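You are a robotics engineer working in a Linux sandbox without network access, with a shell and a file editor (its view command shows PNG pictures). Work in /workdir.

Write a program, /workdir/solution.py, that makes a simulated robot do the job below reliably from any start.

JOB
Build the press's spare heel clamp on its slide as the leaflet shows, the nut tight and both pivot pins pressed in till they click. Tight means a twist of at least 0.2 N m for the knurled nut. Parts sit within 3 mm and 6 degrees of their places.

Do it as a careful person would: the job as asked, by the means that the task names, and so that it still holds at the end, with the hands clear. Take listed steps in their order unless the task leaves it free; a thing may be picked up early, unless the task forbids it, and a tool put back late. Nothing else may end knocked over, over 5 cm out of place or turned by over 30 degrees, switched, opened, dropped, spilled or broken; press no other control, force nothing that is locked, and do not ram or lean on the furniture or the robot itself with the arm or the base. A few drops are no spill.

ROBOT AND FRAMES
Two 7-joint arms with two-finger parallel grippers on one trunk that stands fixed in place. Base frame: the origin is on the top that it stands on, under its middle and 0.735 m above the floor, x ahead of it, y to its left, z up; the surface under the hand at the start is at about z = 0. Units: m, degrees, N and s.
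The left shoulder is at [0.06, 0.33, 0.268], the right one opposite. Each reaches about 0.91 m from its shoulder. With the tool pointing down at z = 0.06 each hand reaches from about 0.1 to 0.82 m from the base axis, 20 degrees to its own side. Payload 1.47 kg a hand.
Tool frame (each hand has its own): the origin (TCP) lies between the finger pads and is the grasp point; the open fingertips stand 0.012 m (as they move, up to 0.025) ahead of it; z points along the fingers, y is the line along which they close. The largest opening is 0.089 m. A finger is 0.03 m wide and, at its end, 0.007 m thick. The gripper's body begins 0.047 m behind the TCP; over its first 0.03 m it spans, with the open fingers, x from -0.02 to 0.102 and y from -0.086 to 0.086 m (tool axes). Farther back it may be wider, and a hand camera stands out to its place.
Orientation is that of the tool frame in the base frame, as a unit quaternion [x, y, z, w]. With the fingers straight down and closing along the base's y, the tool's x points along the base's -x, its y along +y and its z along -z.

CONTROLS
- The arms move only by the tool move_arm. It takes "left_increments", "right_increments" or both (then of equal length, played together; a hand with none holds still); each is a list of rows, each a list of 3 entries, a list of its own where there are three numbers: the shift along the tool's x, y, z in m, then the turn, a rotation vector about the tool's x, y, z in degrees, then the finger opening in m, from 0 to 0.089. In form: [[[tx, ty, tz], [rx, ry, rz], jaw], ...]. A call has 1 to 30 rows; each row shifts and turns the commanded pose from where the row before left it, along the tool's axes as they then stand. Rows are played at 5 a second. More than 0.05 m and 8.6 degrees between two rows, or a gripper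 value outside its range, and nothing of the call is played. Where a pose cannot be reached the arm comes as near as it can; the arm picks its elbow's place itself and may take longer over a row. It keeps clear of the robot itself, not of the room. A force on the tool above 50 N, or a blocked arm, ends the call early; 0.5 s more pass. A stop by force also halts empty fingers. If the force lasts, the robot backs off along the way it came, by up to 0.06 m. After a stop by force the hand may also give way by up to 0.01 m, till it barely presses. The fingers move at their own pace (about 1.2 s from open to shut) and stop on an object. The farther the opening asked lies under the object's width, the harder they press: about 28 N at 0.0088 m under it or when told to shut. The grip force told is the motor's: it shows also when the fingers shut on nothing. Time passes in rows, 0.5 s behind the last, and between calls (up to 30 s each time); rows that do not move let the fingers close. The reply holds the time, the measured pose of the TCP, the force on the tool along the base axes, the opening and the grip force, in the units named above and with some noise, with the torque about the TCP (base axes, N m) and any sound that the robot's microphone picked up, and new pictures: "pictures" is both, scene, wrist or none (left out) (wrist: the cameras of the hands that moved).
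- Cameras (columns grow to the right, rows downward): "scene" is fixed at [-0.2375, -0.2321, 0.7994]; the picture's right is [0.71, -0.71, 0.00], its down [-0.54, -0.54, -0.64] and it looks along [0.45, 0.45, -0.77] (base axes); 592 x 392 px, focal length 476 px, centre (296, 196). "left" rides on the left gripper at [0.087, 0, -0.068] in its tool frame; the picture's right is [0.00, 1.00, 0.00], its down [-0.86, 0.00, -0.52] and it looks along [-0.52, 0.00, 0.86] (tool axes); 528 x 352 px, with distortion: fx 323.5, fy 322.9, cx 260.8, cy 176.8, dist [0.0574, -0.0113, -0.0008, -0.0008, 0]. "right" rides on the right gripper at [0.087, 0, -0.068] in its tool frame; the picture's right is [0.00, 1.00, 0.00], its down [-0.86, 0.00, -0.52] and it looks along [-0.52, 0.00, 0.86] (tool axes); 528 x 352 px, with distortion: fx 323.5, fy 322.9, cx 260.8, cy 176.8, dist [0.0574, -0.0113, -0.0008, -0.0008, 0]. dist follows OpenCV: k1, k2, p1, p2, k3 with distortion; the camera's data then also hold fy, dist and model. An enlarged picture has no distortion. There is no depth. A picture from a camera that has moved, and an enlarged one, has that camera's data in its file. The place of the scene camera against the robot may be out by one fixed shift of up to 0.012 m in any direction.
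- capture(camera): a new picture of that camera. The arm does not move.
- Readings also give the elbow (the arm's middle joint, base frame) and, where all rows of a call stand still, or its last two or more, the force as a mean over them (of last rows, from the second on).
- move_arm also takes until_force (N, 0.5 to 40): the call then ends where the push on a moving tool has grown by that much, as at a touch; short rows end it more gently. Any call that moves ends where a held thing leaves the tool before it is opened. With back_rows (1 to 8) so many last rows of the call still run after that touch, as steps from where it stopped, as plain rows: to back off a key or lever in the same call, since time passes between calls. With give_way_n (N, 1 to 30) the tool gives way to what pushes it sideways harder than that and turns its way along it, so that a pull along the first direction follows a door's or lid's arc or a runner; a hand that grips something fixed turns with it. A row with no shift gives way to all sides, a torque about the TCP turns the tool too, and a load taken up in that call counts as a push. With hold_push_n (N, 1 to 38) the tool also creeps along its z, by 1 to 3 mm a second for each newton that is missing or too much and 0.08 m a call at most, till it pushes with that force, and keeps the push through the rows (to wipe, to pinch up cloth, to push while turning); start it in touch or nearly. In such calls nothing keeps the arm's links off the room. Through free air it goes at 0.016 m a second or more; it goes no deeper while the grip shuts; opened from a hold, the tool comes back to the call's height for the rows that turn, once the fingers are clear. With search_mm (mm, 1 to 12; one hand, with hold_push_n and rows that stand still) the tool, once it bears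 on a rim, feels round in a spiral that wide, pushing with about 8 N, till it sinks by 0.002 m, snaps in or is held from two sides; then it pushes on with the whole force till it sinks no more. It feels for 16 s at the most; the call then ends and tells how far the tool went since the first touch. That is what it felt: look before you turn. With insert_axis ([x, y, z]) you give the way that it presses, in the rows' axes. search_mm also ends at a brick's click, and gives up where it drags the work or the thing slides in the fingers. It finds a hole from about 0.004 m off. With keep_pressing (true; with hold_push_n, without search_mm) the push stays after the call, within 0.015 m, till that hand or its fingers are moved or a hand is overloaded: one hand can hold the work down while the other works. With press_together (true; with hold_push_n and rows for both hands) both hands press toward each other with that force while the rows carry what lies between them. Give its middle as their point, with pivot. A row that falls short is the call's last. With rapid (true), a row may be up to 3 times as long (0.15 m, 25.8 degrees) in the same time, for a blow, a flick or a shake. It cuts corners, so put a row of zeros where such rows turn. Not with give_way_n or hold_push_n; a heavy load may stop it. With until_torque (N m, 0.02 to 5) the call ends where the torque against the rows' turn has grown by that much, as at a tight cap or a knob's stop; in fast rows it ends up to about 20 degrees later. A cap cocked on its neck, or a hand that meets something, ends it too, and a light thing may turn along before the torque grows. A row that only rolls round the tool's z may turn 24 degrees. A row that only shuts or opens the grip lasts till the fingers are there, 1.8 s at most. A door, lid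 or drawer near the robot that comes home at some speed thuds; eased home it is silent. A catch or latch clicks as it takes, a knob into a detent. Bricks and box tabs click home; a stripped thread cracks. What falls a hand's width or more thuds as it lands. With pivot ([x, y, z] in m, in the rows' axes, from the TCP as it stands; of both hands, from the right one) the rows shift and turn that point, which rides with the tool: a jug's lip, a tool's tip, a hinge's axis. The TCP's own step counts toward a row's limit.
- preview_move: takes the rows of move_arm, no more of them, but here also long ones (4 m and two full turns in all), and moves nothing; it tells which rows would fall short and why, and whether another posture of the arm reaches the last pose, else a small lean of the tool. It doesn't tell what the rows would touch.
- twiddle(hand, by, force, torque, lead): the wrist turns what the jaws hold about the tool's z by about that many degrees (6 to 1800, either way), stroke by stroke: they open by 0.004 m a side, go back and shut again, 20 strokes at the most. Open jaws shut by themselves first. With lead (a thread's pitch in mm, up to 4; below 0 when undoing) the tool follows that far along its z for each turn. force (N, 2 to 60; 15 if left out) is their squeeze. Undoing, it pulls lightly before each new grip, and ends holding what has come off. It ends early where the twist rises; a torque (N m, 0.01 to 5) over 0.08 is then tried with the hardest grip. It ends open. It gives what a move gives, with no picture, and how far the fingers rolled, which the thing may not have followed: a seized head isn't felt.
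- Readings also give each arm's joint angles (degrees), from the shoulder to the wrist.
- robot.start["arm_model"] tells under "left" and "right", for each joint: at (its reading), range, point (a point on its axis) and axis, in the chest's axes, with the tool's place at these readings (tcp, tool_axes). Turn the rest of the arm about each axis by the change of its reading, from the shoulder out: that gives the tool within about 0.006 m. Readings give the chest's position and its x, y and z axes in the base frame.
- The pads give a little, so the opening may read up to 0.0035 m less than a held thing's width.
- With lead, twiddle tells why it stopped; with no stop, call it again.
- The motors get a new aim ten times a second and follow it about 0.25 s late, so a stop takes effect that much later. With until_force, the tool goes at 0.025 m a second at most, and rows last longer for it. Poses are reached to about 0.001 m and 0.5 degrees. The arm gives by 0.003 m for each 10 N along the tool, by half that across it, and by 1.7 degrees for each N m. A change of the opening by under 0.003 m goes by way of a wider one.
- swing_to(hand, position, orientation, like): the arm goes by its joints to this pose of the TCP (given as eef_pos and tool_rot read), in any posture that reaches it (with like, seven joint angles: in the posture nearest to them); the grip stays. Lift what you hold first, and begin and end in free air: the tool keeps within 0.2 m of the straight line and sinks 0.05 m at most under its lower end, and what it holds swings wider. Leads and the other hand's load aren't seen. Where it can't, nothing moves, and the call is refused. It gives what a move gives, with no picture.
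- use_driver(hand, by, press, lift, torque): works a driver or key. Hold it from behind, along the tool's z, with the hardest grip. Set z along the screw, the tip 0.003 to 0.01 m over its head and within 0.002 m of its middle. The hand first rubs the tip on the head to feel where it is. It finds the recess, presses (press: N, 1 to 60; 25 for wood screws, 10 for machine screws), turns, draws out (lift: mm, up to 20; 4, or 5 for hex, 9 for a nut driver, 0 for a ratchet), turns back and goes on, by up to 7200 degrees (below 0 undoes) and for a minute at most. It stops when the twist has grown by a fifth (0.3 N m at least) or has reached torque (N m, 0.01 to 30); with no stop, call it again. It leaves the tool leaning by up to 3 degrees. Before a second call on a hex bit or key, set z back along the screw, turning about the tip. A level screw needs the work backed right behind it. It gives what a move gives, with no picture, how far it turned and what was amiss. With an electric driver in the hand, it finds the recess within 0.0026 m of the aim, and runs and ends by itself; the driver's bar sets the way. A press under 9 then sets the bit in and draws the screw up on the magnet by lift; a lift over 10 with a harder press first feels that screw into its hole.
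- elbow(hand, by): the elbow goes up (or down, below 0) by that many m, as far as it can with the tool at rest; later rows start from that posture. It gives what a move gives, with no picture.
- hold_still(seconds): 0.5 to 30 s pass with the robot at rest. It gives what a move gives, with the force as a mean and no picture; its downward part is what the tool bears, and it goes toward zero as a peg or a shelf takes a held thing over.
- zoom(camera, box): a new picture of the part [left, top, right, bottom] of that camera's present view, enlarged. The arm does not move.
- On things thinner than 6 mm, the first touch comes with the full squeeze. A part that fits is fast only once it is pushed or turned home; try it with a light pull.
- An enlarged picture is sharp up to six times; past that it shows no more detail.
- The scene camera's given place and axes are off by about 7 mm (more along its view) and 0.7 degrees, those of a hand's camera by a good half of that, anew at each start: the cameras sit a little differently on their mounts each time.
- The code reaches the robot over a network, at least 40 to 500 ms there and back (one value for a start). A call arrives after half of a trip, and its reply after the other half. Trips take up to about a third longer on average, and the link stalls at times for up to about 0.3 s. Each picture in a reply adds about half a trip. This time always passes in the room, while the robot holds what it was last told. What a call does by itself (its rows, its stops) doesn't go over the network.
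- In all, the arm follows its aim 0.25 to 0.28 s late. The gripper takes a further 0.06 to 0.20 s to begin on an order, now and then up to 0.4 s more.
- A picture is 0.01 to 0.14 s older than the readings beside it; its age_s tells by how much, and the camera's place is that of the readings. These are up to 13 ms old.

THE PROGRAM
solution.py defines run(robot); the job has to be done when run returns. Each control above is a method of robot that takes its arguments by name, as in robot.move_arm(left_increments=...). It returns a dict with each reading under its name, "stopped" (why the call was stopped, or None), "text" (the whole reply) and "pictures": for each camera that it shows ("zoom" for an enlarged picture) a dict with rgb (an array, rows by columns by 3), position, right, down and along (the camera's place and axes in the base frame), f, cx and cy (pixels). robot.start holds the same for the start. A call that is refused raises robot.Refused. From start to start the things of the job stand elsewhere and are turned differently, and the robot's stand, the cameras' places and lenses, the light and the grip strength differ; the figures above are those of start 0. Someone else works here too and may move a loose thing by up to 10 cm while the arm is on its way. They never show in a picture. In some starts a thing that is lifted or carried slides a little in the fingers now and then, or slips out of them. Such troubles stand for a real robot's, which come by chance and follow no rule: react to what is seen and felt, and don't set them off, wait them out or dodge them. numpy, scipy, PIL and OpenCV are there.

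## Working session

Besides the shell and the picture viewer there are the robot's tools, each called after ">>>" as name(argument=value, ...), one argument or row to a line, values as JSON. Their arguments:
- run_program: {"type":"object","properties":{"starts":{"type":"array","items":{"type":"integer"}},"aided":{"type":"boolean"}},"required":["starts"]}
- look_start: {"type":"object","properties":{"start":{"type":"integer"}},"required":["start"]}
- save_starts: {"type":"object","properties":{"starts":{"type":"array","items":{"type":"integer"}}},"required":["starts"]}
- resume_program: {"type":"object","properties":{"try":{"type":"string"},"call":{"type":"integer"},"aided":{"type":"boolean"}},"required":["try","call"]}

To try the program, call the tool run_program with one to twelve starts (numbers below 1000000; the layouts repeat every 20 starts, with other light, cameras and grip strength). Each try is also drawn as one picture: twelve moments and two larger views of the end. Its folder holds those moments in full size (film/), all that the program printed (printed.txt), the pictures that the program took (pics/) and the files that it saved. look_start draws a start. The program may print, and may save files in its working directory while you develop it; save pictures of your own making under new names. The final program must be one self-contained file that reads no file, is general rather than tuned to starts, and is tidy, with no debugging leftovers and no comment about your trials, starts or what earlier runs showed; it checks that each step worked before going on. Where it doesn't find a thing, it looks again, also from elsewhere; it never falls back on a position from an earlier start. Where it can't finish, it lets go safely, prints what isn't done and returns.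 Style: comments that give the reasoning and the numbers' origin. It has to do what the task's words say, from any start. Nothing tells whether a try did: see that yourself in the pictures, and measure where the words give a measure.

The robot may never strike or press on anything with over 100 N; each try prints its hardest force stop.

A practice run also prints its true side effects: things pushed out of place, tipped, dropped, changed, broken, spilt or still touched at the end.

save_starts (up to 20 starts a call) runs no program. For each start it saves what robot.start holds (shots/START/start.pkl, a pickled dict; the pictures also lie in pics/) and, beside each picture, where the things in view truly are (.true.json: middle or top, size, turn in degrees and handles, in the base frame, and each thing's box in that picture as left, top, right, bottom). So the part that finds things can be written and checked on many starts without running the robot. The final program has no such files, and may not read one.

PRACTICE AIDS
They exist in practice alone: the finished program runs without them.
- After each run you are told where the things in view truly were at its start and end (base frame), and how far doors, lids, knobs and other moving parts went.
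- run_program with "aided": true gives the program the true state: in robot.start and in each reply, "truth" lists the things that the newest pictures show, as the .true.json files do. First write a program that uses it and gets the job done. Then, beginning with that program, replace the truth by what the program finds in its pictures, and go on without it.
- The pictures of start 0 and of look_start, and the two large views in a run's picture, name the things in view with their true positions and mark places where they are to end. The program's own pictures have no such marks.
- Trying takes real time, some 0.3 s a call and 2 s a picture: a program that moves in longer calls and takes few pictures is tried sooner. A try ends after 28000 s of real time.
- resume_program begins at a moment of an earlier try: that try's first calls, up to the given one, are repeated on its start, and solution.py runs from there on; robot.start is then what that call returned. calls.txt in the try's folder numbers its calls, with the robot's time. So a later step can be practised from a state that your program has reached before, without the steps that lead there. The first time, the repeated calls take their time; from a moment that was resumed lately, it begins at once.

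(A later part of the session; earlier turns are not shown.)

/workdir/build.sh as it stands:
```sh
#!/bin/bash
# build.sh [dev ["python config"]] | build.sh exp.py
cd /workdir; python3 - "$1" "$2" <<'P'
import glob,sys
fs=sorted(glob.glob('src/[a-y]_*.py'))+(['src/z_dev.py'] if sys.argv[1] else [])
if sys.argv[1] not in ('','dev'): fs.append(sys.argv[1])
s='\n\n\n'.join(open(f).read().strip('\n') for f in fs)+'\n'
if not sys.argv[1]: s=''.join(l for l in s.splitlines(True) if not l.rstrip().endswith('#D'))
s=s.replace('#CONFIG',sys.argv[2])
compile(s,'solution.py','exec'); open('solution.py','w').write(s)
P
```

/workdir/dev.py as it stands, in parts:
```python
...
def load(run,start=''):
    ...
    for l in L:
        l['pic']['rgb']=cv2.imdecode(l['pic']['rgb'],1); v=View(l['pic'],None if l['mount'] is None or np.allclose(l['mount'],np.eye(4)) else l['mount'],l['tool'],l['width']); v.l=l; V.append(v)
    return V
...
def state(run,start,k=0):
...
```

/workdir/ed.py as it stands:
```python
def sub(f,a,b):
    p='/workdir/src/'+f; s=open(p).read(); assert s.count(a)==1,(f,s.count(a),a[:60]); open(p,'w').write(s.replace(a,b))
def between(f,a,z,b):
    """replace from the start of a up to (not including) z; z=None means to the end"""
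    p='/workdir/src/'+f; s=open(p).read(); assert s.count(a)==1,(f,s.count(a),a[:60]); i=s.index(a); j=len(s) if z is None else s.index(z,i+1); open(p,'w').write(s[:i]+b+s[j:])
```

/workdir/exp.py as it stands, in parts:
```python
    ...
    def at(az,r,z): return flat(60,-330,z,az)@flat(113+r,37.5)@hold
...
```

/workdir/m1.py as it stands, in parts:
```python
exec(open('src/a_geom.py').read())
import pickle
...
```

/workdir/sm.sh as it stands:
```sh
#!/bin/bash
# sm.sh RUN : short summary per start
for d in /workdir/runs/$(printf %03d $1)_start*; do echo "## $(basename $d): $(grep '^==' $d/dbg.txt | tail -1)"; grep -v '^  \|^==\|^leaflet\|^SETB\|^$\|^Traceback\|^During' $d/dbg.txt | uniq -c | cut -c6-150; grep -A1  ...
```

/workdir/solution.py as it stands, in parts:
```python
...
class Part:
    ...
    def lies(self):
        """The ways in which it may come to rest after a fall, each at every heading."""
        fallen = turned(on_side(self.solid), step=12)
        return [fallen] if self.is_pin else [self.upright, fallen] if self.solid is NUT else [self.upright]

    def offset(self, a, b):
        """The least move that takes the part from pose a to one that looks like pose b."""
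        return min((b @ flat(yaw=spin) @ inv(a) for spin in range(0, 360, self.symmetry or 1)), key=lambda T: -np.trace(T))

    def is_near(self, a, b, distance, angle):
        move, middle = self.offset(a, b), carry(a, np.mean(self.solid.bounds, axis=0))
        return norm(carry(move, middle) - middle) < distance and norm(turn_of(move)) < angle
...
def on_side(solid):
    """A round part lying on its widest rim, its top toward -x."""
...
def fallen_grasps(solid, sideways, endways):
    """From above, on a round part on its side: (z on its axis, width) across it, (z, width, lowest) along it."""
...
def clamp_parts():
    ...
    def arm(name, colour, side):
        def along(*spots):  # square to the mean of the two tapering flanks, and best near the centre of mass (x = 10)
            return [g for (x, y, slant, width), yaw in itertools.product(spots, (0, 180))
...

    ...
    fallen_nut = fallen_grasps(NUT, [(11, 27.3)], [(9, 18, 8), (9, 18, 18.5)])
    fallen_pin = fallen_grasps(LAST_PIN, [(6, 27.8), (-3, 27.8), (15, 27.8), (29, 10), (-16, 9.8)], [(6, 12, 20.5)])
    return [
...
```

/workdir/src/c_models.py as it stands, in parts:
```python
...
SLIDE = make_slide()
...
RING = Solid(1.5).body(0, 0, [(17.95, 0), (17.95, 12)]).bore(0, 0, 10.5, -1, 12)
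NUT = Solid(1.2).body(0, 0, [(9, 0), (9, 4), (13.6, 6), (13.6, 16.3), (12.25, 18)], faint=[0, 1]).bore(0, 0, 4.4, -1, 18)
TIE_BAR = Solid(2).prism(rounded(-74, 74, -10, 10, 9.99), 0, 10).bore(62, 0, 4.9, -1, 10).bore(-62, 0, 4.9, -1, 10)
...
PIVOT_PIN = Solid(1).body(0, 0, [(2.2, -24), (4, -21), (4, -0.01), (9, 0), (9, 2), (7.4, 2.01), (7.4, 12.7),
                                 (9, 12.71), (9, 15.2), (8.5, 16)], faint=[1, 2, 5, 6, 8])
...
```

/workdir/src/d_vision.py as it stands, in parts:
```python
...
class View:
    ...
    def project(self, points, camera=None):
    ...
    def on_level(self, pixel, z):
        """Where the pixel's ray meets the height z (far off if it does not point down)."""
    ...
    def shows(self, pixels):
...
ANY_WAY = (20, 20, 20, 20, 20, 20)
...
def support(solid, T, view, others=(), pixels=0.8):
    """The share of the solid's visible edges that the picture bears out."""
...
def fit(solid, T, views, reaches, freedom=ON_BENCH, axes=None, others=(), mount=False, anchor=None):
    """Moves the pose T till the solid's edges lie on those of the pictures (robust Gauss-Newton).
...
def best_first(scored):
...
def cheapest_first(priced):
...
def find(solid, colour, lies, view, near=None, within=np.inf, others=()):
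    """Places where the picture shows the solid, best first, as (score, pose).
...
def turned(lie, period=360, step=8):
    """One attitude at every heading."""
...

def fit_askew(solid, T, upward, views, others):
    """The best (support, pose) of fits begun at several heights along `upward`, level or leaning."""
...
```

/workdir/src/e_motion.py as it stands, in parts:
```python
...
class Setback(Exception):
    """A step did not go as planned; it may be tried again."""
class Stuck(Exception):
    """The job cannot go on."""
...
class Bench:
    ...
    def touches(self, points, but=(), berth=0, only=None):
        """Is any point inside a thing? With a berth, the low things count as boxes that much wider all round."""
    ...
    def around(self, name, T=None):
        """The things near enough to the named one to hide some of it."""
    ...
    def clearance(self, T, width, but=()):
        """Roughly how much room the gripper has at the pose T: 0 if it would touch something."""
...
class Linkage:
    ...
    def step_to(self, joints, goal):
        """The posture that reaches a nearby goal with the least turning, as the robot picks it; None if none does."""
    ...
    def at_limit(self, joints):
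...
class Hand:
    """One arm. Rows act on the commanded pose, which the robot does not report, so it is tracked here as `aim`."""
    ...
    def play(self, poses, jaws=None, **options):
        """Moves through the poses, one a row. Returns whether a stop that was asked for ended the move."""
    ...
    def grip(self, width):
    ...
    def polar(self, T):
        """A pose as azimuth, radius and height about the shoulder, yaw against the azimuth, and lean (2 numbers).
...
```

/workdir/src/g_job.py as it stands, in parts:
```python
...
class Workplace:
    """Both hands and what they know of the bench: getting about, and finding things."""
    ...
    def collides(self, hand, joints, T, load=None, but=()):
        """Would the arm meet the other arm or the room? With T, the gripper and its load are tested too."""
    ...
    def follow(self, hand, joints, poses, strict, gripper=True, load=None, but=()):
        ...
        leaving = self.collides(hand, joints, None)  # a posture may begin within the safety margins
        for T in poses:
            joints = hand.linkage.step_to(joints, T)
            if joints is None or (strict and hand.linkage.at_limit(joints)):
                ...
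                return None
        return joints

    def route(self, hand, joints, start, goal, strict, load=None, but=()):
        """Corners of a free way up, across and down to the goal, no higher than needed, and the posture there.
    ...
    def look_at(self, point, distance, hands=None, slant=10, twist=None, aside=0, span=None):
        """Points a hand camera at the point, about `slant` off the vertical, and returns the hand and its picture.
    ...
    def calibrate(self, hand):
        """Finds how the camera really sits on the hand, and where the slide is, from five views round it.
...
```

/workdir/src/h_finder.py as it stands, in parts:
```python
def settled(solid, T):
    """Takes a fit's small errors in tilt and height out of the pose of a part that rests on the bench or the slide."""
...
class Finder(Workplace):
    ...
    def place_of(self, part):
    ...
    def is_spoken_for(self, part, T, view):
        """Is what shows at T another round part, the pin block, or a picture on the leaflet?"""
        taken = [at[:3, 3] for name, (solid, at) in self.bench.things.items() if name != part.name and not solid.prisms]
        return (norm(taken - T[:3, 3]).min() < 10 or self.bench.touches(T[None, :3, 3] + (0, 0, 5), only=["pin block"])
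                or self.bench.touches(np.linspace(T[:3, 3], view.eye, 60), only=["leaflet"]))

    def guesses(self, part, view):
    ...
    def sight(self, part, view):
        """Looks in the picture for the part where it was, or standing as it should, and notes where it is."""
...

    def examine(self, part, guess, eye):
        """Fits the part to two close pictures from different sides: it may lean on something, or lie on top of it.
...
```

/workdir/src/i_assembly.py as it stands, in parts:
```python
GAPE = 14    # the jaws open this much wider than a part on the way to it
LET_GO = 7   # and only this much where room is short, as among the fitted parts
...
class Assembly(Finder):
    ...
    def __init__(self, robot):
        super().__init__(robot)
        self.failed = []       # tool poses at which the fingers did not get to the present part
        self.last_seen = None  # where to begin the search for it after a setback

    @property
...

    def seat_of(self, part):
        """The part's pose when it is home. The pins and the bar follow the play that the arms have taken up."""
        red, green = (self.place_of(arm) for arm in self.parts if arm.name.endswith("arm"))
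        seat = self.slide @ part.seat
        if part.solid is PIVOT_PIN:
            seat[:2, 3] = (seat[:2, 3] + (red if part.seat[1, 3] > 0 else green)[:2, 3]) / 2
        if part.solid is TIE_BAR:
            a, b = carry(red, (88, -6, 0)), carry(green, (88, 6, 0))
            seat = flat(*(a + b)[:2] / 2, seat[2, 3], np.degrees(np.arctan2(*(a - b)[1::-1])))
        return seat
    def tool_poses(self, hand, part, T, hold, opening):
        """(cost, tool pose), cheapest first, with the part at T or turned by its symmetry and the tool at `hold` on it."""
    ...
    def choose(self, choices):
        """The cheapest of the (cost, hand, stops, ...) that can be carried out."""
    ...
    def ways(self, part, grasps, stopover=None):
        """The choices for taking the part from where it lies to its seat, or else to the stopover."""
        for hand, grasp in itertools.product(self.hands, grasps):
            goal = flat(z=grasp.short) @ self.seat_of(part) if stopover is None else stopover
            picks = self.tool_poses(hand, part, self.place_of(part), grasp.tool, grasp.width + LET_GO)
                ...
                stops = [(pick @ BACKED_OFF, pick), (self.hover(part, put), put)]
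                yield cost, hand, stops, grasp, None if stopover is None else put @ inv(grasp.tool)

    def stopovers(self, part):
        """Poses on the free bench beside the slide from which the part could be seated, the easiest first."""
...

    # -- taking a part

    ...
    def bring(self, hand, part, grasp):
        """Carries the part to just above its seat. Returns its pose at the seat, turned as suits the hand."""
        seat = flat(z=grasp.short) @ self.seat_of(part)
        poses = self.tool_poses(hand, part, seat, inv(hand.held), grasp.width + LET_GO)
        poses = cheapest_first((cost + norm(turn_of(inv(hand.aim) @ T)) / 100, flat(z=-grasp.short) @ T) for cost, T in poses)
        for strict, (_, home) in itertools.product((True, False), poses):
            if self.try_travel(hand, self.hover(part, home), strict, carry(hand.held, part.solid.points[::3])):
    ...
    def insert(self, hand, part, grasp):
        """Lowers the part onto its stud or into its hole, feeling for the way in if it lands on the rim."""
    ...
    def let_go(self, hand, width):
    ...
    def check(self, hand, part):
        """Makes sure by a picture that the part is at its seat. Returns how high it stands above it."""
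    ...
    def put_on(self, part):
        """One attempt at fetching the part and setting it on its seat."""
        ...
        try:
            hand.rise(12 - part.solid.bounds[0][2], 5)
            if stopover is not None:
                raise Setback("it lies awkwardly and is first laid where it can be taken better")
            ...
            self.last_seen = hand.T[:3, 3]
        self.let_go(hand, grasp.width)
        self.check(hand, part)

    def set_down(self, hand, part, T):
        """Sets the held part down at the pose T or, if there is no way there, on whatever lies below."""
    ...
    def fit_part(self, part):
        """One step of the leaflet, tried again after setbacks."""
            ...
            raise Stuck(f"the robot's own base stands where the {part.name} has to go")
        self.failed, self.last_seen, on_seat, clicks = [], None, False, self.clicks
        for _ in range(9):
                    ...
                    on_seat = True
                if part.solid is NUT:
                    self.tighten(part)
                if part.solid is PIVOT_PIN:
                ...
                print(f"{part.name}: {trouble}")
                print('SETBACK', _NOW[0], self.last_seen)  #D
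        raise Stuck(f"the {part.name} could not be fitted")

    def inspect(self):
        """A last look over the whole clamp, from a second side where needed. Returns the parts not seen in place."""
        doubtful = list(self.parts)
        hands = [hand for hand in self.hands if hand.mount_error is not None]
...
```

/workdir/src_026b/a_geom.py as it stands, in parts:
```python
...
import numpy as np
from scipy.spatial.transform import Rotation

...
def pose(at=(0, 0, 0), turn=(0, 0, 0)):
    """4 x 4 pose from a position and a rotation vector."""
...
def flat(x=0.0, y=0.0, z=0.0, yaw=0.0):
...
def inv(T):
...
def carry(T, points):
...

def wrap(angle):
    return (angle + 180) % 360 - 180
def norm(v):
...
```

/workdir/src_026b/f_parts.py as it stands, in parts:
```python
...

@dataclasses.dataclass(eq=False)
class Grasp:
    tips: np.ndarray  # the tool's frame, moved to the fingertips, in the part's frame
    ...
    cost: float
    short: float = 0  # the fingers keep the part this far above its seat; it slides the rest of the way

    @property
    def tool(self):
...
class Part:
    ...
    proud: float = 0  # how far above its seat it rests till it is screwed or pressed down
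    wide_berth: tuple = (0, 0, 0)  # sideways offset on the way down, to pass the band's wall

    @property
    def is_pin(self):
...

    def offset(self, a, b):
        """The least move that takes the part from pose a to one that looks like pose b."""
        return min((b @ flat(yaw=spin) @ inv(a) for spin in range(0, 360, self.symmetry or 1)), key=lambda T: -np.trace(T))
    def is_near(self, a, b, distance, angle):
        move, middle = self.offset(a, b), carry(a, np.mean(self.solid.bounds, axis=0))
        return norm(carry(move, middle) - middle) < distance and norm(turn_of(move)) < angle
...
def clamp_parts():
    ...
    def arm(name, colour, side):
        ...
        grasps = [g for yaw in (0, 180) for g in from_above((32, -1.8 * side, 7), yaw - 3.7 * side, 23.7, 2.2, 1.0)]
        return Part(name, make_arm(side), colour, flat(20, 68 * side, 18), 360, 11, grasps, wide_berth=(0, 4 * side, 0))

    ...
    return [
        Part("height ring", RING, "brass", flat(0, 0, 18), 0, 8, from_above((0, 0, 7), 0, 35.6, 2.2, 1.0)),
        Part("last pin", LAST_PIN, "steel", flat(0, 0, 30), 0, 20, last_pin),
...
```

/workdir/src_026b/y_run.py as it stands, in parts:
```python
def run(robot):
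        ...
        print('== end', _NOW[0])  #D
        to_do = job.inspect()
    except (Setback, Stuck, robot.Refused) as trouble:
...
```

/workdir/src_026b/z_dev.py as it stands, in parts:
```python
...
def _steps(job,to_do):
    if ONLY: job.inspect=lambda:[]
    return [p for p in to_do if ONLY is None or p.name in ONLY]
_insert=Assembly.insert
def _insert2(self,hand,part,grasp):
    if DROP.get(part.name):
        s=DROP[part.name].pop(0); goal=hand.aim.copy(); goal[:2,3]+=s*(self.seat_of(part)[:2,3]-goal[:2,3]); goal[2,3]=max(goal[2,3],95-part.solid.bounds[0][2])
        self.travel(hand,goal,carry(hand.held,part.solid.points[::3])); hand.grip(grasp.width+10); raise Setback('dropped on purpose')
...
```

```bash
cd /workdir && cp -r src src_028 && cat > t.py <<'P'
from ed import *
sub('a_geom.py',"from scipy.spatial","from scipy.linalg import expm, logm\nfrom scipy.spatial")
sub('a_geom.py','''def wrap(angle):''','''def gliding(start, goal, count):
    """Poses from start (left out) to goal; where the two share a point, they turn about it."""
    twist = logm(goal @ inv(start)).real
    return [expm(twist * k / count) @ start for k in range(1, count + 1)]


def wrap(angle):''')
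# ---- parts
sub('f_parts.py','''it slides the rest of the way
''','''it slides the rest of the way
    drags: bool = False  # too far from the centre of mass to lift the part
''')
between('f_parts.py','''        fallen = turned(on_side''','''
    def offset''','''        fallen = turned(on_side(self.solid), step=12)
        if self.symmetry:
            return [self.upright]
        return [fallen] if self.is_pin else [self.upright] + [[NUT_OVERTURNED]] * (self.solid is NUT) + [fallen]

    @property
    def middle(self):
        return np.mean(self.solid.bounds, axis=0)
''')
sub('f_parts.py',"carry(a, np.mean(self.solid.bounds, axis=0))","carry(a, self.middle)")
sub('f_parts.py','''@dataclasses.dataclass(eq=False)
class Grasp:''','''NUT_OVERTURNED = pose((0, 0, 18), (180, 0, 0))


@dataclasses.dataclass(eq=False)
class Grasp:''')
between('f_parts.py','''        def along(*spots):''','''        return Part(name, make_arm''','''        def along(*spots):  # (x, y, slant of the line midway between the flanks, width)
            return [g for (x, y, slant, width), yaw in itertools.product(spots, (0, 180))
                    for g in from_above((x, y * side, 7), yaw + slant * side, width, 2.2, 1.0, abs(x - 30) / 20)]

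        # The flanks taper, so the pads pinch with their rear edges, and the arm droops unless these lie by its centre
        # of mass (x = 13.5). Pads that are pitched far begin to touch it 8 further ahead.
        grasps = [g for g in along((30, -1.8, -3.8, 24.2)) if tilt_of(g.tips) > 165] + along((22, -1.1, -4.5, 26))
        spare = along((4, 0.6, -2, 28))
        spare += [dataclasses.replace(g, drags=True) for g in
                  along((-22, -0.5, 3.6, 27.5), (50, -3, -3.7, 22.3), (68, -4.1, -3.7, 21), (85, -5.2, -3.7, 19.7))]
''')
sub('f_parts.py','''    fallen_pin =''','''    # Upside down, the nut is first laid on its side.
    fallen_nut += [dataclasses.replace(g, tips=NUT_OVERTURNED @ g.tips) for g in from_aslant(-4, 9, 27.3, 6)]
    ring = from_above((0, 0, 7), 0, 35.6, 2.2, 1.0) + from_aslant(-3, 7, 35.6, 3)
    fallen_ring = fallen_grasps(RING, [(6, 35.6)], [(6, 12, 20)])
    fallen_pin =''')
sub('f_parts.py',"0, 8, from_above((0, 0, 7), 0, 35.6, 2.2, 1.0)),","0, 8, ring, fallen_ring),")
sub('f_parts.py','''to pass the band's wall
''','''to pass the band's wall
    last_seen: np.ndarray = None   # where to begin the search for it after a setback
''')
# ---- leaving
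between('g_job.py','''        for T in poses:
            joints = hand.linkage.step_to''','''        return joints

    def route''','''        for k, T in enumerate(poses):
            joints = hand.linkage.step_to(joints, T)
            if joints is None or (strict and hand.linkage.at_limit(joints)):
                return None
            if not self.collides(hand, joints, T if gripper else None, load, but):
                leaving = False
            elif not leaving or k >= (2 if strict else 6):
                return None
''')
# ---- vision
between('d_vision.py','''def fit_askew''',None,'''def fit_askew(solid, guesses, eye, views, others):
    """The best (support, pose) of fits begun at the guesses, also nearer to the eye or further, level or leaning."""
    lean = min(25, 1600 / np.ptp(solid.points, axis=0).max())  # about what a step of 28 under one end gives
    turns = lean * np.array([(0, 0, 0), (1, 0, 0), (-1, 0, 0), (0, 1, 0), (0, -1, 0)])
    fits = []
    for rise, turn, T in itertools.product((0, 9, -9, 18, -18, 28), turns, guesses):
        middle = carry(T, np.mean(solid.bounds, axis=0))
        if middle[2] + rise > 0:
            start = pose(middle + rise * (eye - middle) / (eye - middle)[2], turn) @ pose(-middle) @ T
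            fitted = fit(solid, start, views, (6, 5, 4, 3, 2, 1.5, 1, 0.7), ANY_WAY, others=others)
            fits.append((np.mean([support(solid, fitted, view, others) for view in views]), fitted))
            if fits[-1][0] > 0.85:
                break
    return best_first(fits)[0]
''')
between('h_finder.py','''    def examine(self''',None,'''    def examine(self, part, guesses, eye):
        """Fits the part to two close pictures from different sides: it may lean on something, or lie on top of it.

        It lies somewhere on the line from the guesses to the eye that saw it."""
        middle, span = carry(guesses[0], part.middle), np.ptp(part.solid.points, axis=0).max() / 2 + 30
        hand, first = self.look_at(middle, 230, slant=10, span=span)
        if hand.mount_error is None:
            self.calibrate(hand)
            first.camera = first.stated @ hand.mount_error
        twist = hand.polar(first.tool)[3]
        views = [first, self.look_at(middle, 230, [hand], 31, twist - np.copysign(90, twist), span=span)[1]]
        score, T = fit_askew(part.solid, guesses, eye, views, self.bench.around(part.name, guesses[0]))
        print('  examine', first.k, part.name, round(score, 2), xyy(guesses[0]), xyy(T)); [_mark(v, part.name, T) for v in views]; _dump(self, guesses=guesses, eye=eye, ks=[v.k for v in views])  #D
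        if score > part.proof and not self.is_spoken_for(part, T, first):
            self.bench.things[part.name] = (part.solid, settled(part.solid, T))
        return part.name in self.bench.things

    def suspects(self, part, view):
        """The likeliest spots in the picture at which the part may have come to rest, each as a few poses."""
        found, over_slide = [], carry(self.slide, (33, 0, 0))
        for lies in part.lies:
            found += find(part.solid, part.colour, lies, view)
            for level in (18, 54) if view.shows(view.project(carry(self.slide, SLIDE.points))).any() else ():
                # On the slide, or on the band's rim.
                found += find(part.solid, part.colour, [flat(z=level) @ lie for lie in lies], view, over_slide, 120)
        print('  cands', view.k, [(round(float(s), 2), xyy(T)) for s, T in best_first(found)[:3]]); [_mark(view, part.name, T) for s, T in best_first(found)[:1]]  #D
        poses = [T for score, T in best_first(found) if score > 0.42 and not self.is_spoken_for(part, T, view)]
        while poses:
            spots = np.array([view.on_level(view.project(carry(T, part.middle)), 0) for T in poses])
            together = norm(spots - spots[0]) < 25
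            yield list(itertools.compress(poses, together))[:5]
            poses = list(itertools.compress(poses, ~together))

    def locate(self, part):
        """Looks for the part where it was last seen, then all over the bench, and again from other sides."""
        self.bench.things.pop(part.name, None)
        seat = self.slide @ part.seat
        spots = [carry(self.slide, (x, y, 0)) for x, y in ((10, -180), (30, 0), (10, 290))]
        if part.last_seen is not None:
            spots.insert(0, part.last_seen * (1, 1, 0))
            if norm(carry(seat, part.solid.points)[:, :2] - part.last_seen[:2]).min() < 30:
                with contextlib.suppress(Setback):
                    if self.examine(part, [seat], seat[:3, 3] + (0, 0, 1000)):
                        return
        for twist in (None, 80, -80):
            examined = []
            for spot in spots:
                with contextlib.suppress(Setback):
                    view = self.look_at(spot, 330, slant=10, twist=twist)[1]
                    if part.is_pin and self.sight(part, view):
                        return
                    for guesses in itertools.islice(self.suspects(part, view), 2):
                        if not any(part.is_near(guesses[0], old, 10, 25) for old in examined):
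                            examined.append(guesses[0])
                            if self.examine(part, guesses, view.eye):
                                return
        raise Stuck(f"the {part.name} was not found")
''')
sub('h_finder.py','''        taken = [at[:3, 3] for name, (solid, at) in self.bench.things.items() if name != part.name and not solid.prisms]
        return (norm(taken - T[:3, 3]).min() < 10 or self.bench.touches(T[None, :3, 3] + (0, 0, 5), only=["pin block"])
                or self.bench.touches(np.linspace(T[:3, 3], view.eye, 60), only=["leaflet"]))
''','''        alike = [carry(self.place_of(other), other.middle) for other in self.parts
                 if other is not part and other.colour == part.colour and other.name in self.bench.things]
        middle = carry(T, part.middle)
        return (any(norm(np.cross(at - middle, unit(view.eye - middle))) < 8 for at in alike)
                or self.bench.touches(T[None, :3, 3] + (0, 0, 5), only=["pin block"])
                or self.bench.touches(np.linspace(middle, view.eye, 60), only=["leaflet"]))
''')
sub('h_finder.py','another round part, the pin block','another part of that colour, the pin block')
# ---- assembly
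sub('i_assembly.py','''        self.failed = []       # tool poses at which the fingers did not get to the present part
        self.last_seen = None  # where to begin the search for it after a setback
''','''        self.failed = []  # tool poses at which the fingers did not get to the present part
''')
sub('i_assembly.py','''    def seat_of(self, part):
        """The part's pose when it is home. The pins and the bar follow the play that the arms have taken up."""
        red, green = (self.place_of(arm) for arm in self.parts if arm.name.endswith("arm"))
        seat = self.slide @ part.seat
        if part.solid is PIVOT_PIN:
            seat[:2, 3] = (seat[:2, 3] + (red if part.seat[1, 3] > 0 else green)[:2, 3]) / 2
        if part.solid is TIE_BAR:
            a, b = carry(red, (88, -6, 0)), carry(green, (88, 6, 0))
''','''    def arm_on(self, side):
        return next(part for part in self.parts if part.name.endswith("arm") and part.seat[1, 3] * side > 0)

    def seat_of(self, part):
        """The part's pose when it is home. The pins and the bar follow the play that the arms have taken up."""
        seat = self.slide @ part.seat
        if part.solid is PIVOT_PIN:
            seat[:2, 3] = (seat[:2, 3] + self.place_of(self.arm_on(part.seat[1, 3]))[:2, 3]) / 2
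        if part.solid is TIE_BAR:
            a, b = (carry(self.place_of(self.arm_on(side)), (88, -6 * side, 0)) for side in (1, -1))
''')
sub('i_assembly.py',"goal = flat(z=grasp.short) @ self.seat_of(part) if stopover is None else stopover","goal = flat(z=grasp.short) @ (self.seat_of(part) if stopover is None else stopover)")
sub('i_assembly.py','''                yield cost, hand, stops, grasp,''','''                way = gliding(pick, put, 8) if grasp.drags else []
                if all(self.bench.clearance(T, grasp.width, but=[part.name]) for T in way):
                    yield cost, hand, stops, grasp,''')
between('i_assembly.py','''    def stopovers(self''','''    # -- taking a part''','''    def easiest_first(self, part, poses):
        """Those of the poses from which a hand could take the part to its seat with room to spare."""
        seating = [(cost + grasp.cost, hand, grasp) for hand, grasp in itertools.product(self.hands, part.grasps)
                   if poses and (poses[0] @ grasp.tool)[2, 2] < -0.4
                   for cost, _ in self.tool_poses(hand, part, flat(z=grasp.short) @ self.seat_of(part), grasp.tool,
                                                  grasp.width + LET_GO)[:1]]
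        priced = []
        for T in poses:
            priced += cheapest_first((cost + more, T) for cost, hand, grasp in cheapest_first(seating)[:6]
                                     for more, _ in self.tool_poses(hand, part, T, grasp.tool, grasp.width + GAPE))[:1]
        return [T for _, T in cheapest_first(priced)[:12]]

    def free_spots(self, part):
        """Poses in which the part could be laid on the bench beside the slide."""
        lies = part.lies[-1 if tilt_of(self.place_of(part)) > 45 else 0][::4]
        poses = [self.slide @ flat(x, y) @ flat(*-carry(lie, part.middle)[:2]) @ lie
                 for x, y, lie in itertools.product((-20, 40, 100), (-210, -150, 150, 210, 270, 330), lies)]
        return [T for T in poses if not self.bench.touches(carry(T, part.solid.points), but=[part.name], berth=25)]

    def dragged_spots(self, part):
        """Poses to which the part could be dragged over the bench."""
        now = self.place_of(part)
        poses = [flat(*shift) @ now for distance in (40, 80, 130) for shift in arc(0, 0, distance, 0, 330, 12)]
        return [T for T in poses if now[2, 3] < 1 and not any(
            self.bench.touches(carry(on_way, part.solid.points), but=[part.name]) for on_way in gliding(now, T, 8))]

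    def plan(self, part):
        """The hand, its stops, the grasp, and a stopover if the part is not to be carried straight to its seat."""
        lifting = [grasp for grasp in (*part.grasps, *part.spare_grasps) if not grasp.drags]
        dragging = [grasp for grasp in part.spare_grasps if grasp.drags]

        def options():
            dowel = carry(self.slide, (-14, np.copysign(66, part.seat[1, 3]), 18))
            if dragging and norm(carry(self.place_of(part) @ inv(self.seat_of(part)), dowel) - dowel) < 3:
                yield dragging, self.seat_of(part)  # an arm that has swung round on its dowel is swung back
            yield part.grasps, None
            if dragging:
                yield from ((dragging, T) for T in self.easiest_first(part, self.dragged_spots(part)))
            yield from ((lifting, T) for T in self.easiest_first(part, self.free_spots(part)))

        for grasps, stopover in options():
            with contextlib.suppress(Setback):
                if stopover is not None: print('  stopover', xyy(stopover), grasps is dragging)  #D
                return self.choose(self.ways(part, grasps, stopover))
        raise Setback("neither hand can get hold of it")

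''')
sub('i_assembly.py','''        seat = flat(z=grasp.short) @ self.seat_of(part)
        poses = self.tool_poses(hand, part, seat, inv(hand.held), grasp.width + LET_GO)
        poses = cheapest_first((cost + norm(turn_of(inv(hand.aim) @ T)) / 100, flat(z=-grasp.short) @ T) for cost, T in poses)
''','''        short = flat(z=grasp.short + 2)  # the last 2 need no guiding, should it have slid in the jaws
        poses = self.tool_poses(hand, part, short @ self.seat_of(part), inv(hand.held), grasp.width + LET_GO)
        poses = cheapest_first((cost + norm(turn_of(inv(hand.aim) @ T)) / 100, inv(short) @ T) for cost, T in poses)
''')
between('i_assembly.py','''        try:
            hand.rise(12''','''        self.let_go(hand, grasp.width)
        self.check(hand, part)

    def set_down''','''        try:
            if grasp.drags:
                hand.play(gliding(hand.aim, stopover @ inv(hand.held), 25), until_force=12)
            else:
                hand.rise(12 - part.solid.bounds[0][2], 5)
            if stopover is not None:
                raise Setback("it lay awkwardly and had to be moved first")
            self.insert(hand, part, grasp)
        except (Setback, self.robot.Refused):
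            with contextlib.suppress(Setback):
                hand.grip(0)
            if grasp.drags:
                self.let_go(hand, grasp.width)
            elif hand.width > 3:
                self.set_down(hand, part, pick @ inv(grasp.tool) if stopover is None else stopover)
            raise
        finally:
            part.last_seen = hand.T[:3, 3]
''')
between('i_assembly.py','''        self.failed, self.last_seen, on_seat''','''                if part.solid is NUT:
                    self.tighten''','''        self.failed, on_seat, clicks = [], False, self.clicks
        for _ in range(9):
            try:
                if not on_seat and (part.last_seen is not None or self.place_of(part) is None):
                    self.locate(part)
                    on_seat = any(part.is_near(self.place_of(part), flat(z=z) @ self.seat_of(part), 2.5, 3)
                                  for z in np.arange(0, part.proud + 1, 2))
                if not on_seat:
                    if part.solid is PIVOT_PIN:  # till it is pinned, a knock can swing the arm away from the hole
                        for arm in self.inspect([self.arm_on(part.seat[1, 3])]):
                            self.fit_part(arm)
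                    part.last_seen = self.place_of(part)[:3, 3]
                    self.put_on(part)
                    on_seat = True
''')
sub('i_assembly.py',"_NOW[0], self.last_seen)","_NOW[0], part.last_seen)")
sub('i_assembly.py','''    def inspect(self):
        """A last look over the whole clamp, from a second side where needed. Returns the parts not seen in place."""
        doubtful = list(self.parts)''','''    def inspect(self, parts):
        """Looks over the clamp, from a second side where needed. Returns those of the parts not seen in place."""
        doubtful = list(parts)''')
sub('y_run.py',"job.inspect()","job.inspect(job.parts)")
sub('z_dev.py',"    if ONLY: job.inspect=lambda:[]\n","    if ONLY: job.inspect=lambda parts,f=job.inspect:f([p for p in parts if p.name in ONLY])\n")
P
python3 t.py; ./build.sh dev; python3 lint.py | grep -v long; python3 why.py 26 1 7 9 | grep -v "picks"; python3 why.py 28 6:4 8:4 11:6 17:4 17:5 | grep -v "picks"
```

```text
## 1 6 last pin (217.7,18.3,18.0,-40.2) 95 slide frame (-2.6,-116.9,18.0,-40.1) [('left', False, array([-59., 349., 153.,  79.]), array([ 28., -20.,  31., 147.,  14.,  51.,  69.])), ('right', True, array([-29., 410., 330., 100.]), array([ -4., -14., -22., 114.,  -5.,  80., -95.]))]
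  stopover (323.8,455.5,13.9,-72.0) False
  choose left 4.13 4.13 True [array([-65., 345.,  49., 135.,   8.,   1.]), array([ 27., 293.,  45.,  -9.,  -0.,  -0.])]
  time 2.2
## 7 6 red arm (206.0,167.0,0.0,143.6) 0 slide frame (51.7,201.1,0.0,8.6) [('left', True, array([ 60., 409., 330.,  -1.]), array([-26., -16., -29., 114.,  -8.,  80.,   6.])), ('right', False, array([ 75., 489., 150., -15.]), array([ 61.,  -2.,  12., 144., -41.,  10.,  52.]))]
  stopover (318.6,102.0,0.0,143.6) True
  choose right 6.15 4.84 True [array([ 71., 510.,  29.,  76.,  10.,  -2.]), array([ 56., 502.,  29.,  91.,  10.,   0.])]
  time 3.8
## 9 6 red arm (106.2,237.2,0.0,15.5) 0 slide frame (-114.3,151.8,0.0,15.5) [('left', True, array([ 63., 410., 329.,  85.]), array([-63., -14.,  -0., 115.,  -0.,  79.,  85.])), ('right', False, array([ 61., 476., 127., -61.]), array([ 77.,   9., -16., 124.,   3.,  47.,  58.]))]
  stopover (236.2,237.2,0.0,15.5) True
  choose left 6.36 6.36 True [array([-28., 156.,  30.,  40., -13.,  15.]), array([-15., 278.,  30.,  27.,  -9.,  18.])]
  time 0.8
## 6 4 red arm (130.4,-194.9,0.0,3.9) 0 slide frame (-89.3,170.1,0.0,3.9) [('left', True, array([  12.,  410.,  330., -100.]), array([ 12., -15., -21., 114.,  -5.,  79., -95.])), ('right', False, array([ -9., 233., 127.,   8.]), array([ -5., -44.,  -3., 171.,  -3.,  53.,  -6.]))]
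   9.3 9 [-79. 534.  30.  78. -20.   4.] [-72. 663.  48.  67. -18.   8.] ['ok', 'no route']
   9.4 15 [ -79.  534.   30. -102.  -20.    4.] [ -72.  663.   48. -113.  -18.    8.] ['ok', 'no route']
   4.0 1 [ 52. 171.  29. -52.   8.   6.] [  8. 216.  47. -12.   2.  10.] ['ok', 'ok']
   4.5 9 [ 53. 169.  30. -54.  16.  12.] [  8. 212.  48. -13.   4.  19.] ['ok', 'ok']
  choose right 4.58 4.09 True [array([ 53., 169.,  30., -54.,  16.,  12.]), array([  8., 212.,  48., -13.,   4.,  19.])]
  time 0.2
## 8 4 red arm (274.4,-208.7,0.0,-14.2) 0 slide frame (54.6,156.9,0.0,-14.1) [('left', True, array([  13.,  409.,  330., -100.]), array([ 11., -15., -21., 114.,  -5.,  79., -95.])), ('right', False, array([ -9., 233., 127.,   8.]), array([ -5., -44.,  -4., 171.,  -3.,  53.,  -6.]))]
   6.0 1 [-66. 602.  29.  48.  -7.   7.] [-71. 665.  47.  67.  -9.   4.] ['no route']
   6.9 5 [ -66.  602.   29. -132.   -7.    7.] [ -71.  665.   47. -113.   -9.    4.] ['no route']
   2.3 1 [ 24. 271.  29. -42.   7.   7.] [  8. 216.  47. -12.   2.  10.] ['ok', 'ok']
   2.6 0 [ 25. 268.  27. -43.   0.   0.] [  8. 212.  45. -12.   0.   0.] ['ok', 'ok']
  choose right 2.41 2.41 True [array([ 24., 271.,  29., -42.,   7.,   7.]), array([  8., 216.,  47., -12.,   2.,  10.])]
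  time 0.2
## 11 6 red arm (132.1,-220.5,0.0,10.9) 0 slide frame (-88.0,144.2,0.0,10.9) [('left', True, array([  13.,  409.,  329., -100.]), array([ 11., -15., -21., 115.,  -5.,  79., -95.])), ('right', False, array([ -9., 233., 127.,   9.]), array([-11., -44.,   2., 170.,   2.,  53., -11.]))]
   11.0 9 [-79. 556.  30.  86. -20.   1.] [-71. 663.  48.  67. -18.   8.] ['no route']
   11.1 15 [-79. 556.  30. -94. -20.   1.] [ -71.  663.   48. -113.  -18.    8.] ['ok', 'no route']
   4.6 1 [ 47. 155.  29. -40.   6.   8.] [  8. 216.  47. -12.   2.  10.] ['ok', 'ok']
   5.8 9 [ 48. 153.  30. -42.  13.  15.] [  9. 213.  48. -13.   5.  19.] ['ok', 'ok']
  choose right 5.85 4.65 True [array([ 48., 153.,  30., -42.,  13.,  15.]), array([  9., 213.,  48., -13.,   5.,  19.])]
  time 0.2
## 17 4 red arm (138.4,-212.1,0.0,-5.8) 0 slide frame (-81.6,153.1,0.0,-5.8) [('left', True, array([  13.,  411.,  330., -100.]), array([  1., -14., -12., 114.,  -3.,  79., -98.])), ('right', False, array([ -9., 233., 127.,   9.]), array([ -5., -44.,  -4., 170.,  -3.,  53.,  -6.]))]
   11.7 9 [-79. 558.  30.  68. -19.   7.] [-72. 663.  48.  67. -18.   8.] ['no route']
   11.9 15 [ -79.  558.   30. -112.  -19.    7.] [ -72.  663.   48. -113.  -18.    8.] ['no route']
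   5.0 1 [ 45. 159.  29. -55.   8.   6.] [  8. 216.  47. -12.   2.  10.] ['ok', 'ok']
   6.5 9 [ 46. 157.  30. -56.  17.  11.] [  8. 213.  48. -13.   4.  19.] ['ok', 'ok']
  choose right 6.57 5.16 True [array([ 46., 157.,  30., -56.,  17.,  11.]), array([  8., 213.,  48., -13.,   4.,  19.])]
  time 0.2
## 17 5 green arm (121.5,-134.5,0.0,-10.7) 0 slide frame (-98.6,230.7,0.0,-10.7) [('left', True, array([  13.,  411.,  330., -100.]), array([  1., -14., -12., 114.,  -3.,  79., -98.])), ('right', False, array([  7., 245., 114., -10.]), array([  4., -17.,   1., 153.,   3.,  64.,   6.]))]
   2.3 0 [ 65. 212.  27. -71.   0.   0.] [-26. 233.  45.  30.   0.   0.] ['ok', 'ok']
   2.4 1 [ 64. 214.  29. -70.   9.   3.] [-25. 237.  47.  29.  -5.   9.] ['ok', 'ok']
  choose right 2.54 2.54 True [array([ 65., 212.,  27., -71.,   0.,   0.]), array([-26., 233.,  45.,  30.,   0.,   0.])]
  time 0.3
```

```bash
cd /workdir && sed -i "s/^def xyy(T): .*/def xyy(T): return f'({T[0,3]:.1f},{T[1,3]:.1f},{T[2,3]:.1f},{yaw_of(T):.1f}'+(f',tilt{tilt_of(T):.0f})' if tilt_of(T)>2 else ')')/" dev.py && sed -i 's/v.l=l; V.append(v)/v.l=l; v.k=len(V); V.append(v)/' dev.py && cat > t.py <<'P'
from dev import *
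for s,k,st,name in ((17,28,7,'green arm'),(2,19,4,'knurled nut')):
    V=load(28,s); w,d=state(28,s,st); part=next(p for p in w.parts if p.name==name)
    t0=time.time(); G=next(w.suspects(part,V[k])); t1=time.time()
    sc,T=fit_askew(part.solid,G,V[k].eye,V[k+1:k+3],w.bench.around(name,G[0])); print(len(G),sc,xyy(T),t1-t0,time.time()-t1)
    w.bench.things[name]=(part.solid,settled(part.solid,T))
    Hand.reaches=lambda s,g:True; Workplace.take_turn=Workplace.raise_elbow=lambda s,h:None
    try: w.plan(part)
    except Setback as e: print(e)
P
python3 t.py
```

```text
  cands 28 [(0.84, '(233.8,-351.0,54.0,-75.1)'), (0.54, '(202.5,-352.1,18.0,-74.7)'), (0.46, '(186.8,-352.3,0.0,-74.6)')]
3 0.8760819254802129 (234.5,-351.4,53.7,-75.1) 0.31531262397766113 0.13402080535888672
  choose right 4.95 4.95 True [array([-16., 193.,  83., -55.,   8.,   6.]), array([-25., 237.,  47.,  29.,  -5.,   9.])]
  cands 19 [(0.82, '(285.1,-27.9,18.0,-51.2,tilt180)'), (0.72, '(286.2,-26.6,0.0,1.3)'), (0.7, '(276.3,-28.6,13.6,-166.0,tilt90)')]
5 0.7697575273114841 (286.6,-26.0,17.9,-93.0,tilt175) 0.7375388145446777 13.741386651992798
  stopover (328.0,461.5,13.6,-24.0,tilt90) False
  stopover (268.0,461.5,13.6,-24.0,tilt90) False
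  stopover (208.0,461.5,13.6,-24.0,tilt90) False
  choose left 13.31 13.1 True [array([-56., 422.,  31.,  84., -35.,   2.]), array([ 38., 204.,  28., 118.,  53.,  28.])]
```

```bash
cd /workdir && cat > t.py <<'P'
from dev import *
V=load(28,2); T0=pose((286.6,-26,18),(180,0,0))
stand=[(v,T) for s in (3,5,10,16) for v in load(28,s) for n,T in v.l['items'] if n=='knurled nut' and v.l['who'][-1] in('approach','check','see_held')]
def score(S):
    T=fit(S,T0,V[20:23],(2,1.5,1,.7,.5),ANY_WAY)
    return np.round([support(S,T,v) for v in V[20:23]],2),xyy(T),round(np.mean([support(S,fit(S,T,[v],(1,.7,.5),(3,3,1,1,1,1)),v) for v,T in stand]),3)
print(score(NUT))
for r in (7.5,8,8.5):
  for f in ([1],[]):
    print(r,f,score(Solid(1.2).body(0,0,[(r,0),(r,5.99),(13.6,6),(13.6,16.3),(12.25,18)],faint=f).bore(0,0,4.4,-1,18).bore(0,0,4.4,-1,0)))
P
python3 t.py
```

```text
(array([0.77, 0.71, 0.75]), '(286.1,-25.6,18.1,-44.1,tilt174)', np.float64(0.956))
7.5 [1] (array([0.66, 0.75, 0.76]), '(285.8,-26.8,17.7,33.1,tilt179)', np.float64(0.953))
7.5 [] (array([0.7 , 0.8 , 0.82]), '(285.8,-26.9,17.6,13.5,tilt179)', np.float64(0.953))
8 [1] (array([0.79, 0.96, 0.86]), '(285.8,-26.8,17.7,-98.7,tilt180)', np.float64(0.953))
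8 [] (array([0.77, 0.9 , 0.88]), '(285.8,-26.8,17.8,-35.4,tilt180)', np.float64(0.953))
8.5 [1] (array([0.73, 0.71, 0.76]), '(285.7,-26.7,17.8,93.3,tilt179)', np.float64(0.951))
8.5 [] (array([0.72, 0.75, 0.75]), '(285.6,-26.7,17.8,87.6,tilt179)', np.float64(0.951))
```

```bash
cd /workdir && cat > t.py <<'P'
from ed import *
between('c_models.py',"NUT = ","TIE_BAR",'''NUT = Solid(1.2).body(0, 0, [(8, 0), (8, 5.99), (13.6, 6), (13.6, 16.3), (12.25, 18)], faint=[1])
NUT.bore(0, 0, 4.4, -1, 18).bore(0, 0, 4.4, -1, 0)  # both rims: it may fall upside down
''')
sub('z_dev.py',"s=DROP[part.name].pop(0);","s=DROP[part.name].pop(0); s=np.random.default_rng().uniform(*s); print('  DROP',round(s,2));")
P
python3 t.py; ./build.sh dev "ONLY=['height ring','last pin','heel band','red arm','green arm',\"red arm's pivot pin\",\"green arm's pivot pin\"]; DROP={'last pin':[(.2,.8)],\"red arm's pivot pin\":[(.1,.4)],\"green arm's pivot pin\":[(.5,.95)]}"
```

```text
(no output)
```

>>> run_program(
  starts=[20,23,28,24],
)

```text
start 20: the program ran to its end; ended at 284 s after 148 calls; force stops 0; side effects: none; picture: runs/029_start20/film.png
truly, at the start (base frame, m): height ring middle [0.233, -0.069, 0.006], turned 167.0 degrees; last pin middle [0.103, -0.1, 0.038], turned -165.0 degrees; heel band middle [0.219, 0.454, 0.018], turned -105.0 degrees; clamp arm middle [0.28, 0.231, 0.014], turned -98.0 degrees; clamp arm middle [0.273, 0.337, 0.014], turned -88.0 degrees; tie bar middle [0.315, -0.106, 0.005], turned -86.0 degrees; knurled nut middle [0.265, -0.141, 0.009], turned -143.0 degrees; pivot pin middle [0.089, -0.049, 0.024], turned -165.0 degrees; pivot pin middle [0.116, -0.15, 0.024], turned -165.0 degrees; heel clamp leaflet middle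 [0.537, 0.017, 0.133], turned -105.0 degrees; cedar heel block middle [0.292, -0.256, 0.025], turned 4.0 degrees
truly, at the end (base frame, m): height ring middle [0.22, 0.085, 0.024], turned 166.0 degrees; last pin middle [0.162, -0.003, 0.052], turned -176.0 degrees; heel band middle [0.219, 0.454, 0.018], turned -105.0 degrees; clamp arm middle [0.28, 0.231, 0.014], turned -98.0 degrees; clamp arm middle [0.273, 0.337, 0.014], turned -88.0 degrees; tie bar middle [0.315, -0.106, 0.005], turned -86.0 degrees; knurled nut middle [0.265, -0.141, 0.009], turned -143.0 degrees; pivot pin middle [0.088, -0.049, 0.024], turned -165.0 degrees; pivot pin middle [0.114, -0.15, 0.024], turned -165.0 degrees; shoe tree leaflet middle [0.519, -0.47, 0.133], turned -90.0 degrees; cedar toe block middle [0.299, -0.549, 0.026], turned -168.0 degrees; cedar side wing middle [0.194, -0.571, 0.024], turned -43.0 degrees; brass tube middle [0.214, -0.39, 0.018], turned 180.0 degrees; tube rest middle [0.195, -0.39, 0.009], turned -90.0 degrees; brass tube middle [0.174, -0.39, 0.018], turned 180.0 degrees; cedar heel block middle [0.292, -0.256, 0.025], turned 4.0 degrees

start 23: the program ran to its end; ended at 257 s after 148 calls; force stops 0; side effects: none; picture: runs/029_start23/film.png
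truly, at the start (base frame, m): height ring middle [0.23, -0.014, 0.006], turned -144.0 degrees; last pin middle [0.128, 0.004, 0.038], turned -155.0 degrees; heel band middle [0.321, 0.497, 0.018], turned -71.0 degrees; clamp arm middle [0.244, 0.323, 0.014], turned -92.0 degrees; clamp arm middle [0.272, 0.392, 0.014], turned -92.0 degrees; tie bar middle [0.356, -0.073, 0.005], turned -94.0 degrees; knurled nut middle [0.285, -0.112, 0.009], turned 166.0 degrees; pivot pin middle [0.106, 0.051, 0.024], turned -155.0 degrees; pivot pin middle [0.15, -0.043, 0.024], turned -155.0 degrees; heel clamp leaflet middle [0.513, 0.16, 0.133], turned -89.0 degrees; cedar heel block middle [0.292, -0.206, 0.025], turned 4.0 degrees; pin block middle [0.128, 0.004, 0.014], turned -65.0 degrees
truly, at the end (base frame, m): height ring middle [0.221, 0.135, 0.024], turned -139.0 degrees; last pin middle [0.16, 0.05, 0.052], turned -147.0 degrees; heel band middle [0.321, 0.497, 0.018], turned -71.0 degrees; clamp arm middle [0.244, 0.323, 0.014], turned -92.0 degrees; clamp arm middle [0.272, 0.392, 0.014], turned -92.0 degrees; tie bar middle [0.356, -0.073, 0.005], turned -94.0 degrees; knurled nut middle [0.285, -0.112, 0.009], turned 166.0 degrees; pivot pin middle [0.105, 0.051, 0.024], turned -155.0 degrees; pivot pin middle [0.149, -0.044, 0.024], turned -155.0 degrees; heel clamp leaflet middle [0.513, 0.16, 0.133], turned -89.0 degrees; shoe tree leaflet middle [0.519, -0.42, 0.133], turned -90.0 degrees; cedar toe block middle [0.299, -0.499, 0.026], turned -168.0 degrees; cedar side wing middle [0.194, -0.521, 0.024], turned -43.0 degrees; brass tube middle [0.214, -0.34, 0.018], turned 180.0 degrees; tube rest middle [0.195, -0.34, 0.009], turned -90.0 degrees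; brass tube middle [0.174, -0.34, 0.018], turned 180.0 degrees

start 28: the program ran to its end; ended at 508 s after 264 calls; force stops 0; side effects: none; picture: runs/029_start28/film.png
truly, at the start (base frame, m): height ring middle [0.279, -0.502, 0.006], turned 178.0 degrees; last pin middle [0.134, -0.566, 0.038], turned -160.0 degrees; heel band middle [0.17, -0.015, 0.018], turned -97.0 degrees; clamp arm middle [0.291, -0.218, 0.014], turned -104.0 degrees; clamp arm middle [0.173, -0.112, 0.014], turned -81.0 degrees; tie bar middle [0.368, -0.537, 0.005], turned -105.0 degrees; knurled nut middle [0.294, -0.603, 0.009], turned -159.0 degrees; pivot pin middle [0.117, -0.517, 0.024], turned -160.0 degrees; pivot pin middle [0.152, -0.615, 0.024], turned -160.0 degrees; brass tube middle [0.174, -0.84, 0.018], turned 180.0 degrees; brass tube middle [0.214, -0.84, 0.018], turned 180.0 degrees; pin block middle [0.134, -0.566, 0.014], turned -70.0 degrees; tube rest middle [0.195, -0.84, 0.009], turned -90.0 degrees; cedar heel block middle [0.292, -0.706, 0.025], turned 4.0 degrees; heel clamp leaflet middle [0.529, -0.313, 0.133], turned -87.0 degrees; cedar side wing middle [0.194, -1.021, 0.024], turned -43.0 degrees
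truly, at the end (base frame, m): height ring middle [0.22, -0.365, 0.024], turned -122.0 degrees; last pin middle [0.319, -0.036, 0.013], turned 132.0 degrees; heel band middle [0.17, -0.015, 0.018], turned -97.0 degrees; clamp arm middle [0.291, -0.218, 0.014], turned -104.0 degrees; clamp arm middle [0.173, -0.112, 0.014], turned -81.0 degrees; tie bar middle [0.368, -0.537, 0.005], turned -105.0 degrees; knurled nut middle [0.294, -0.603, 0.009], turned -159.0 degrees; pivot pin middle [0.117, -0.517, 0.024], turned -160.0 degrees; pivot pin middle [0.152, -0.615, 0.024], turned -160.0 degrees; brass tube middle [0.174, -0.84, 0.018], turned 180.0 degrees; pin block middle [0.135, -0.566, 0.014], turned -70.0 degrees; tube rest middle [0.195, -0.84, 0.009], turned -90.0 degrees; brass tube middle [0.214, -0.84, 0.018], turned 180.0 degrees; cedar heel block middle [0.292, -0.706, 0.025], turned 4.0 degrees

start 24: the program ran to its end; ended at 19 s after 11 calls; force stops 0; side effects: none; picture: runs/029_start24/film.png
truly, at the start (base frame, m): height ring middle [0.374, -0.276, 0.006], turned -153.0 degrees; last pin middle [0.28, -0.356, 0.038], turned -135.0 degrees; heel band middle [0.157, 0.157, 0.018], turned -21.0 degrees; clamp arm middle [0.242, 0.018, 0.014], turned -53.0 degrees; clamp arm middle [0.104, -0.104, 0.014], turned -42.0 degrees; tie bar middle [0.501, -0.137, 0.005], turned -22.0 degrees; knurled nut middle [0.456, -0.343, 0.009], turned -121.0 degrees; pivot pin middle [0.243, -0.32, 0.024], turned -135.0 degrees; pivot pin middle [0.317, -0.393, 0.024], turned -135.0 degrees; heel clamp leaflet middle [0.582, 0.012, 0.133], turned -49.0 degrees; pin block middle [0.28, -0.356, 0.014], turned -45.0 degrees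; cedar heel block middle [0.564, -0.363, 0.025], turned 49.0 degrees; brass tube middle [0.576, -0.541, 0.018], turned -135.0 degrees; brass tube middle [0.604, -0.513, 0.018], turned -135.0 degrees; tube rest middle [0.591, -0.527, 0.009], turned -45.0 degrees
truly, at the end (base frame, m): height ring middle [0.374, -0.276, 0.006], turned -153.0 degrees; last pin middle [0.28, -0.356, 0.038], turned -135.0 degrees; heel band middle [0.157, 0.157, 0.018], turned -21.0 degrees; clamp arm middle [0.242, 0.018, 0.014], turned -53.0 degrees; clamp arm middle [0.104, -0.104, 0.014], turned -42.0 degrees; tie bar middle [0.501, -0.137, 0.005], turned -22.0 degrees; knurled nut middle [0.456, -0.343, 0.009], turned -121.0 degrees; pivot pin middle [0.243, -0.32, 0.024], turned -135.0 degrees; pivot pin middle [0.317, -0.393, 0.024], turned -135.0 degrees; heel clamp leaflet middle [0.582, 0.012, 0.133], turned -49.0 degrees
```

```bash
cd /workdir; R=$(ls runs | tail -1 | cut -c1-3); ./sm.sh $((10#$R))
```

```text
## 029_start20: == last pin 75.5
 1 last pin: dropped on purpose
 1 Stopped: the last pin was not found.
 1 Not done: last pin, heel band, red arm, green arm, red arm's pivot pin, green arm's pivot pin.
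## 029_start23: == last pin 75.4
 1 last pin: dropped on purpose
 1 Stopped: the last pin was not found.
 1 Not done: last pin, heel band, red arm, green arm, red arm's pivot pin, green arm's pivot pin.
## 029_start24: 
 1 Stopped: the right hand did not get to its goal .
 1 Not done: height ring, last pin, heel band, knurled nut, red arm, green arm, red arm's pivot pin, green arm's pivot pin, tie bar.
## 029_start28: == last pin 84.8
 1 last pin: dropped on purpose
 8 last pin: it lay awkwardly and had to be moved first
 1 Stopped: the last pin could not be fitted.
 1 Not done: last pin, heel band, red arm, green arm, red arm's pivot pin, green arm's pivot pin.
```

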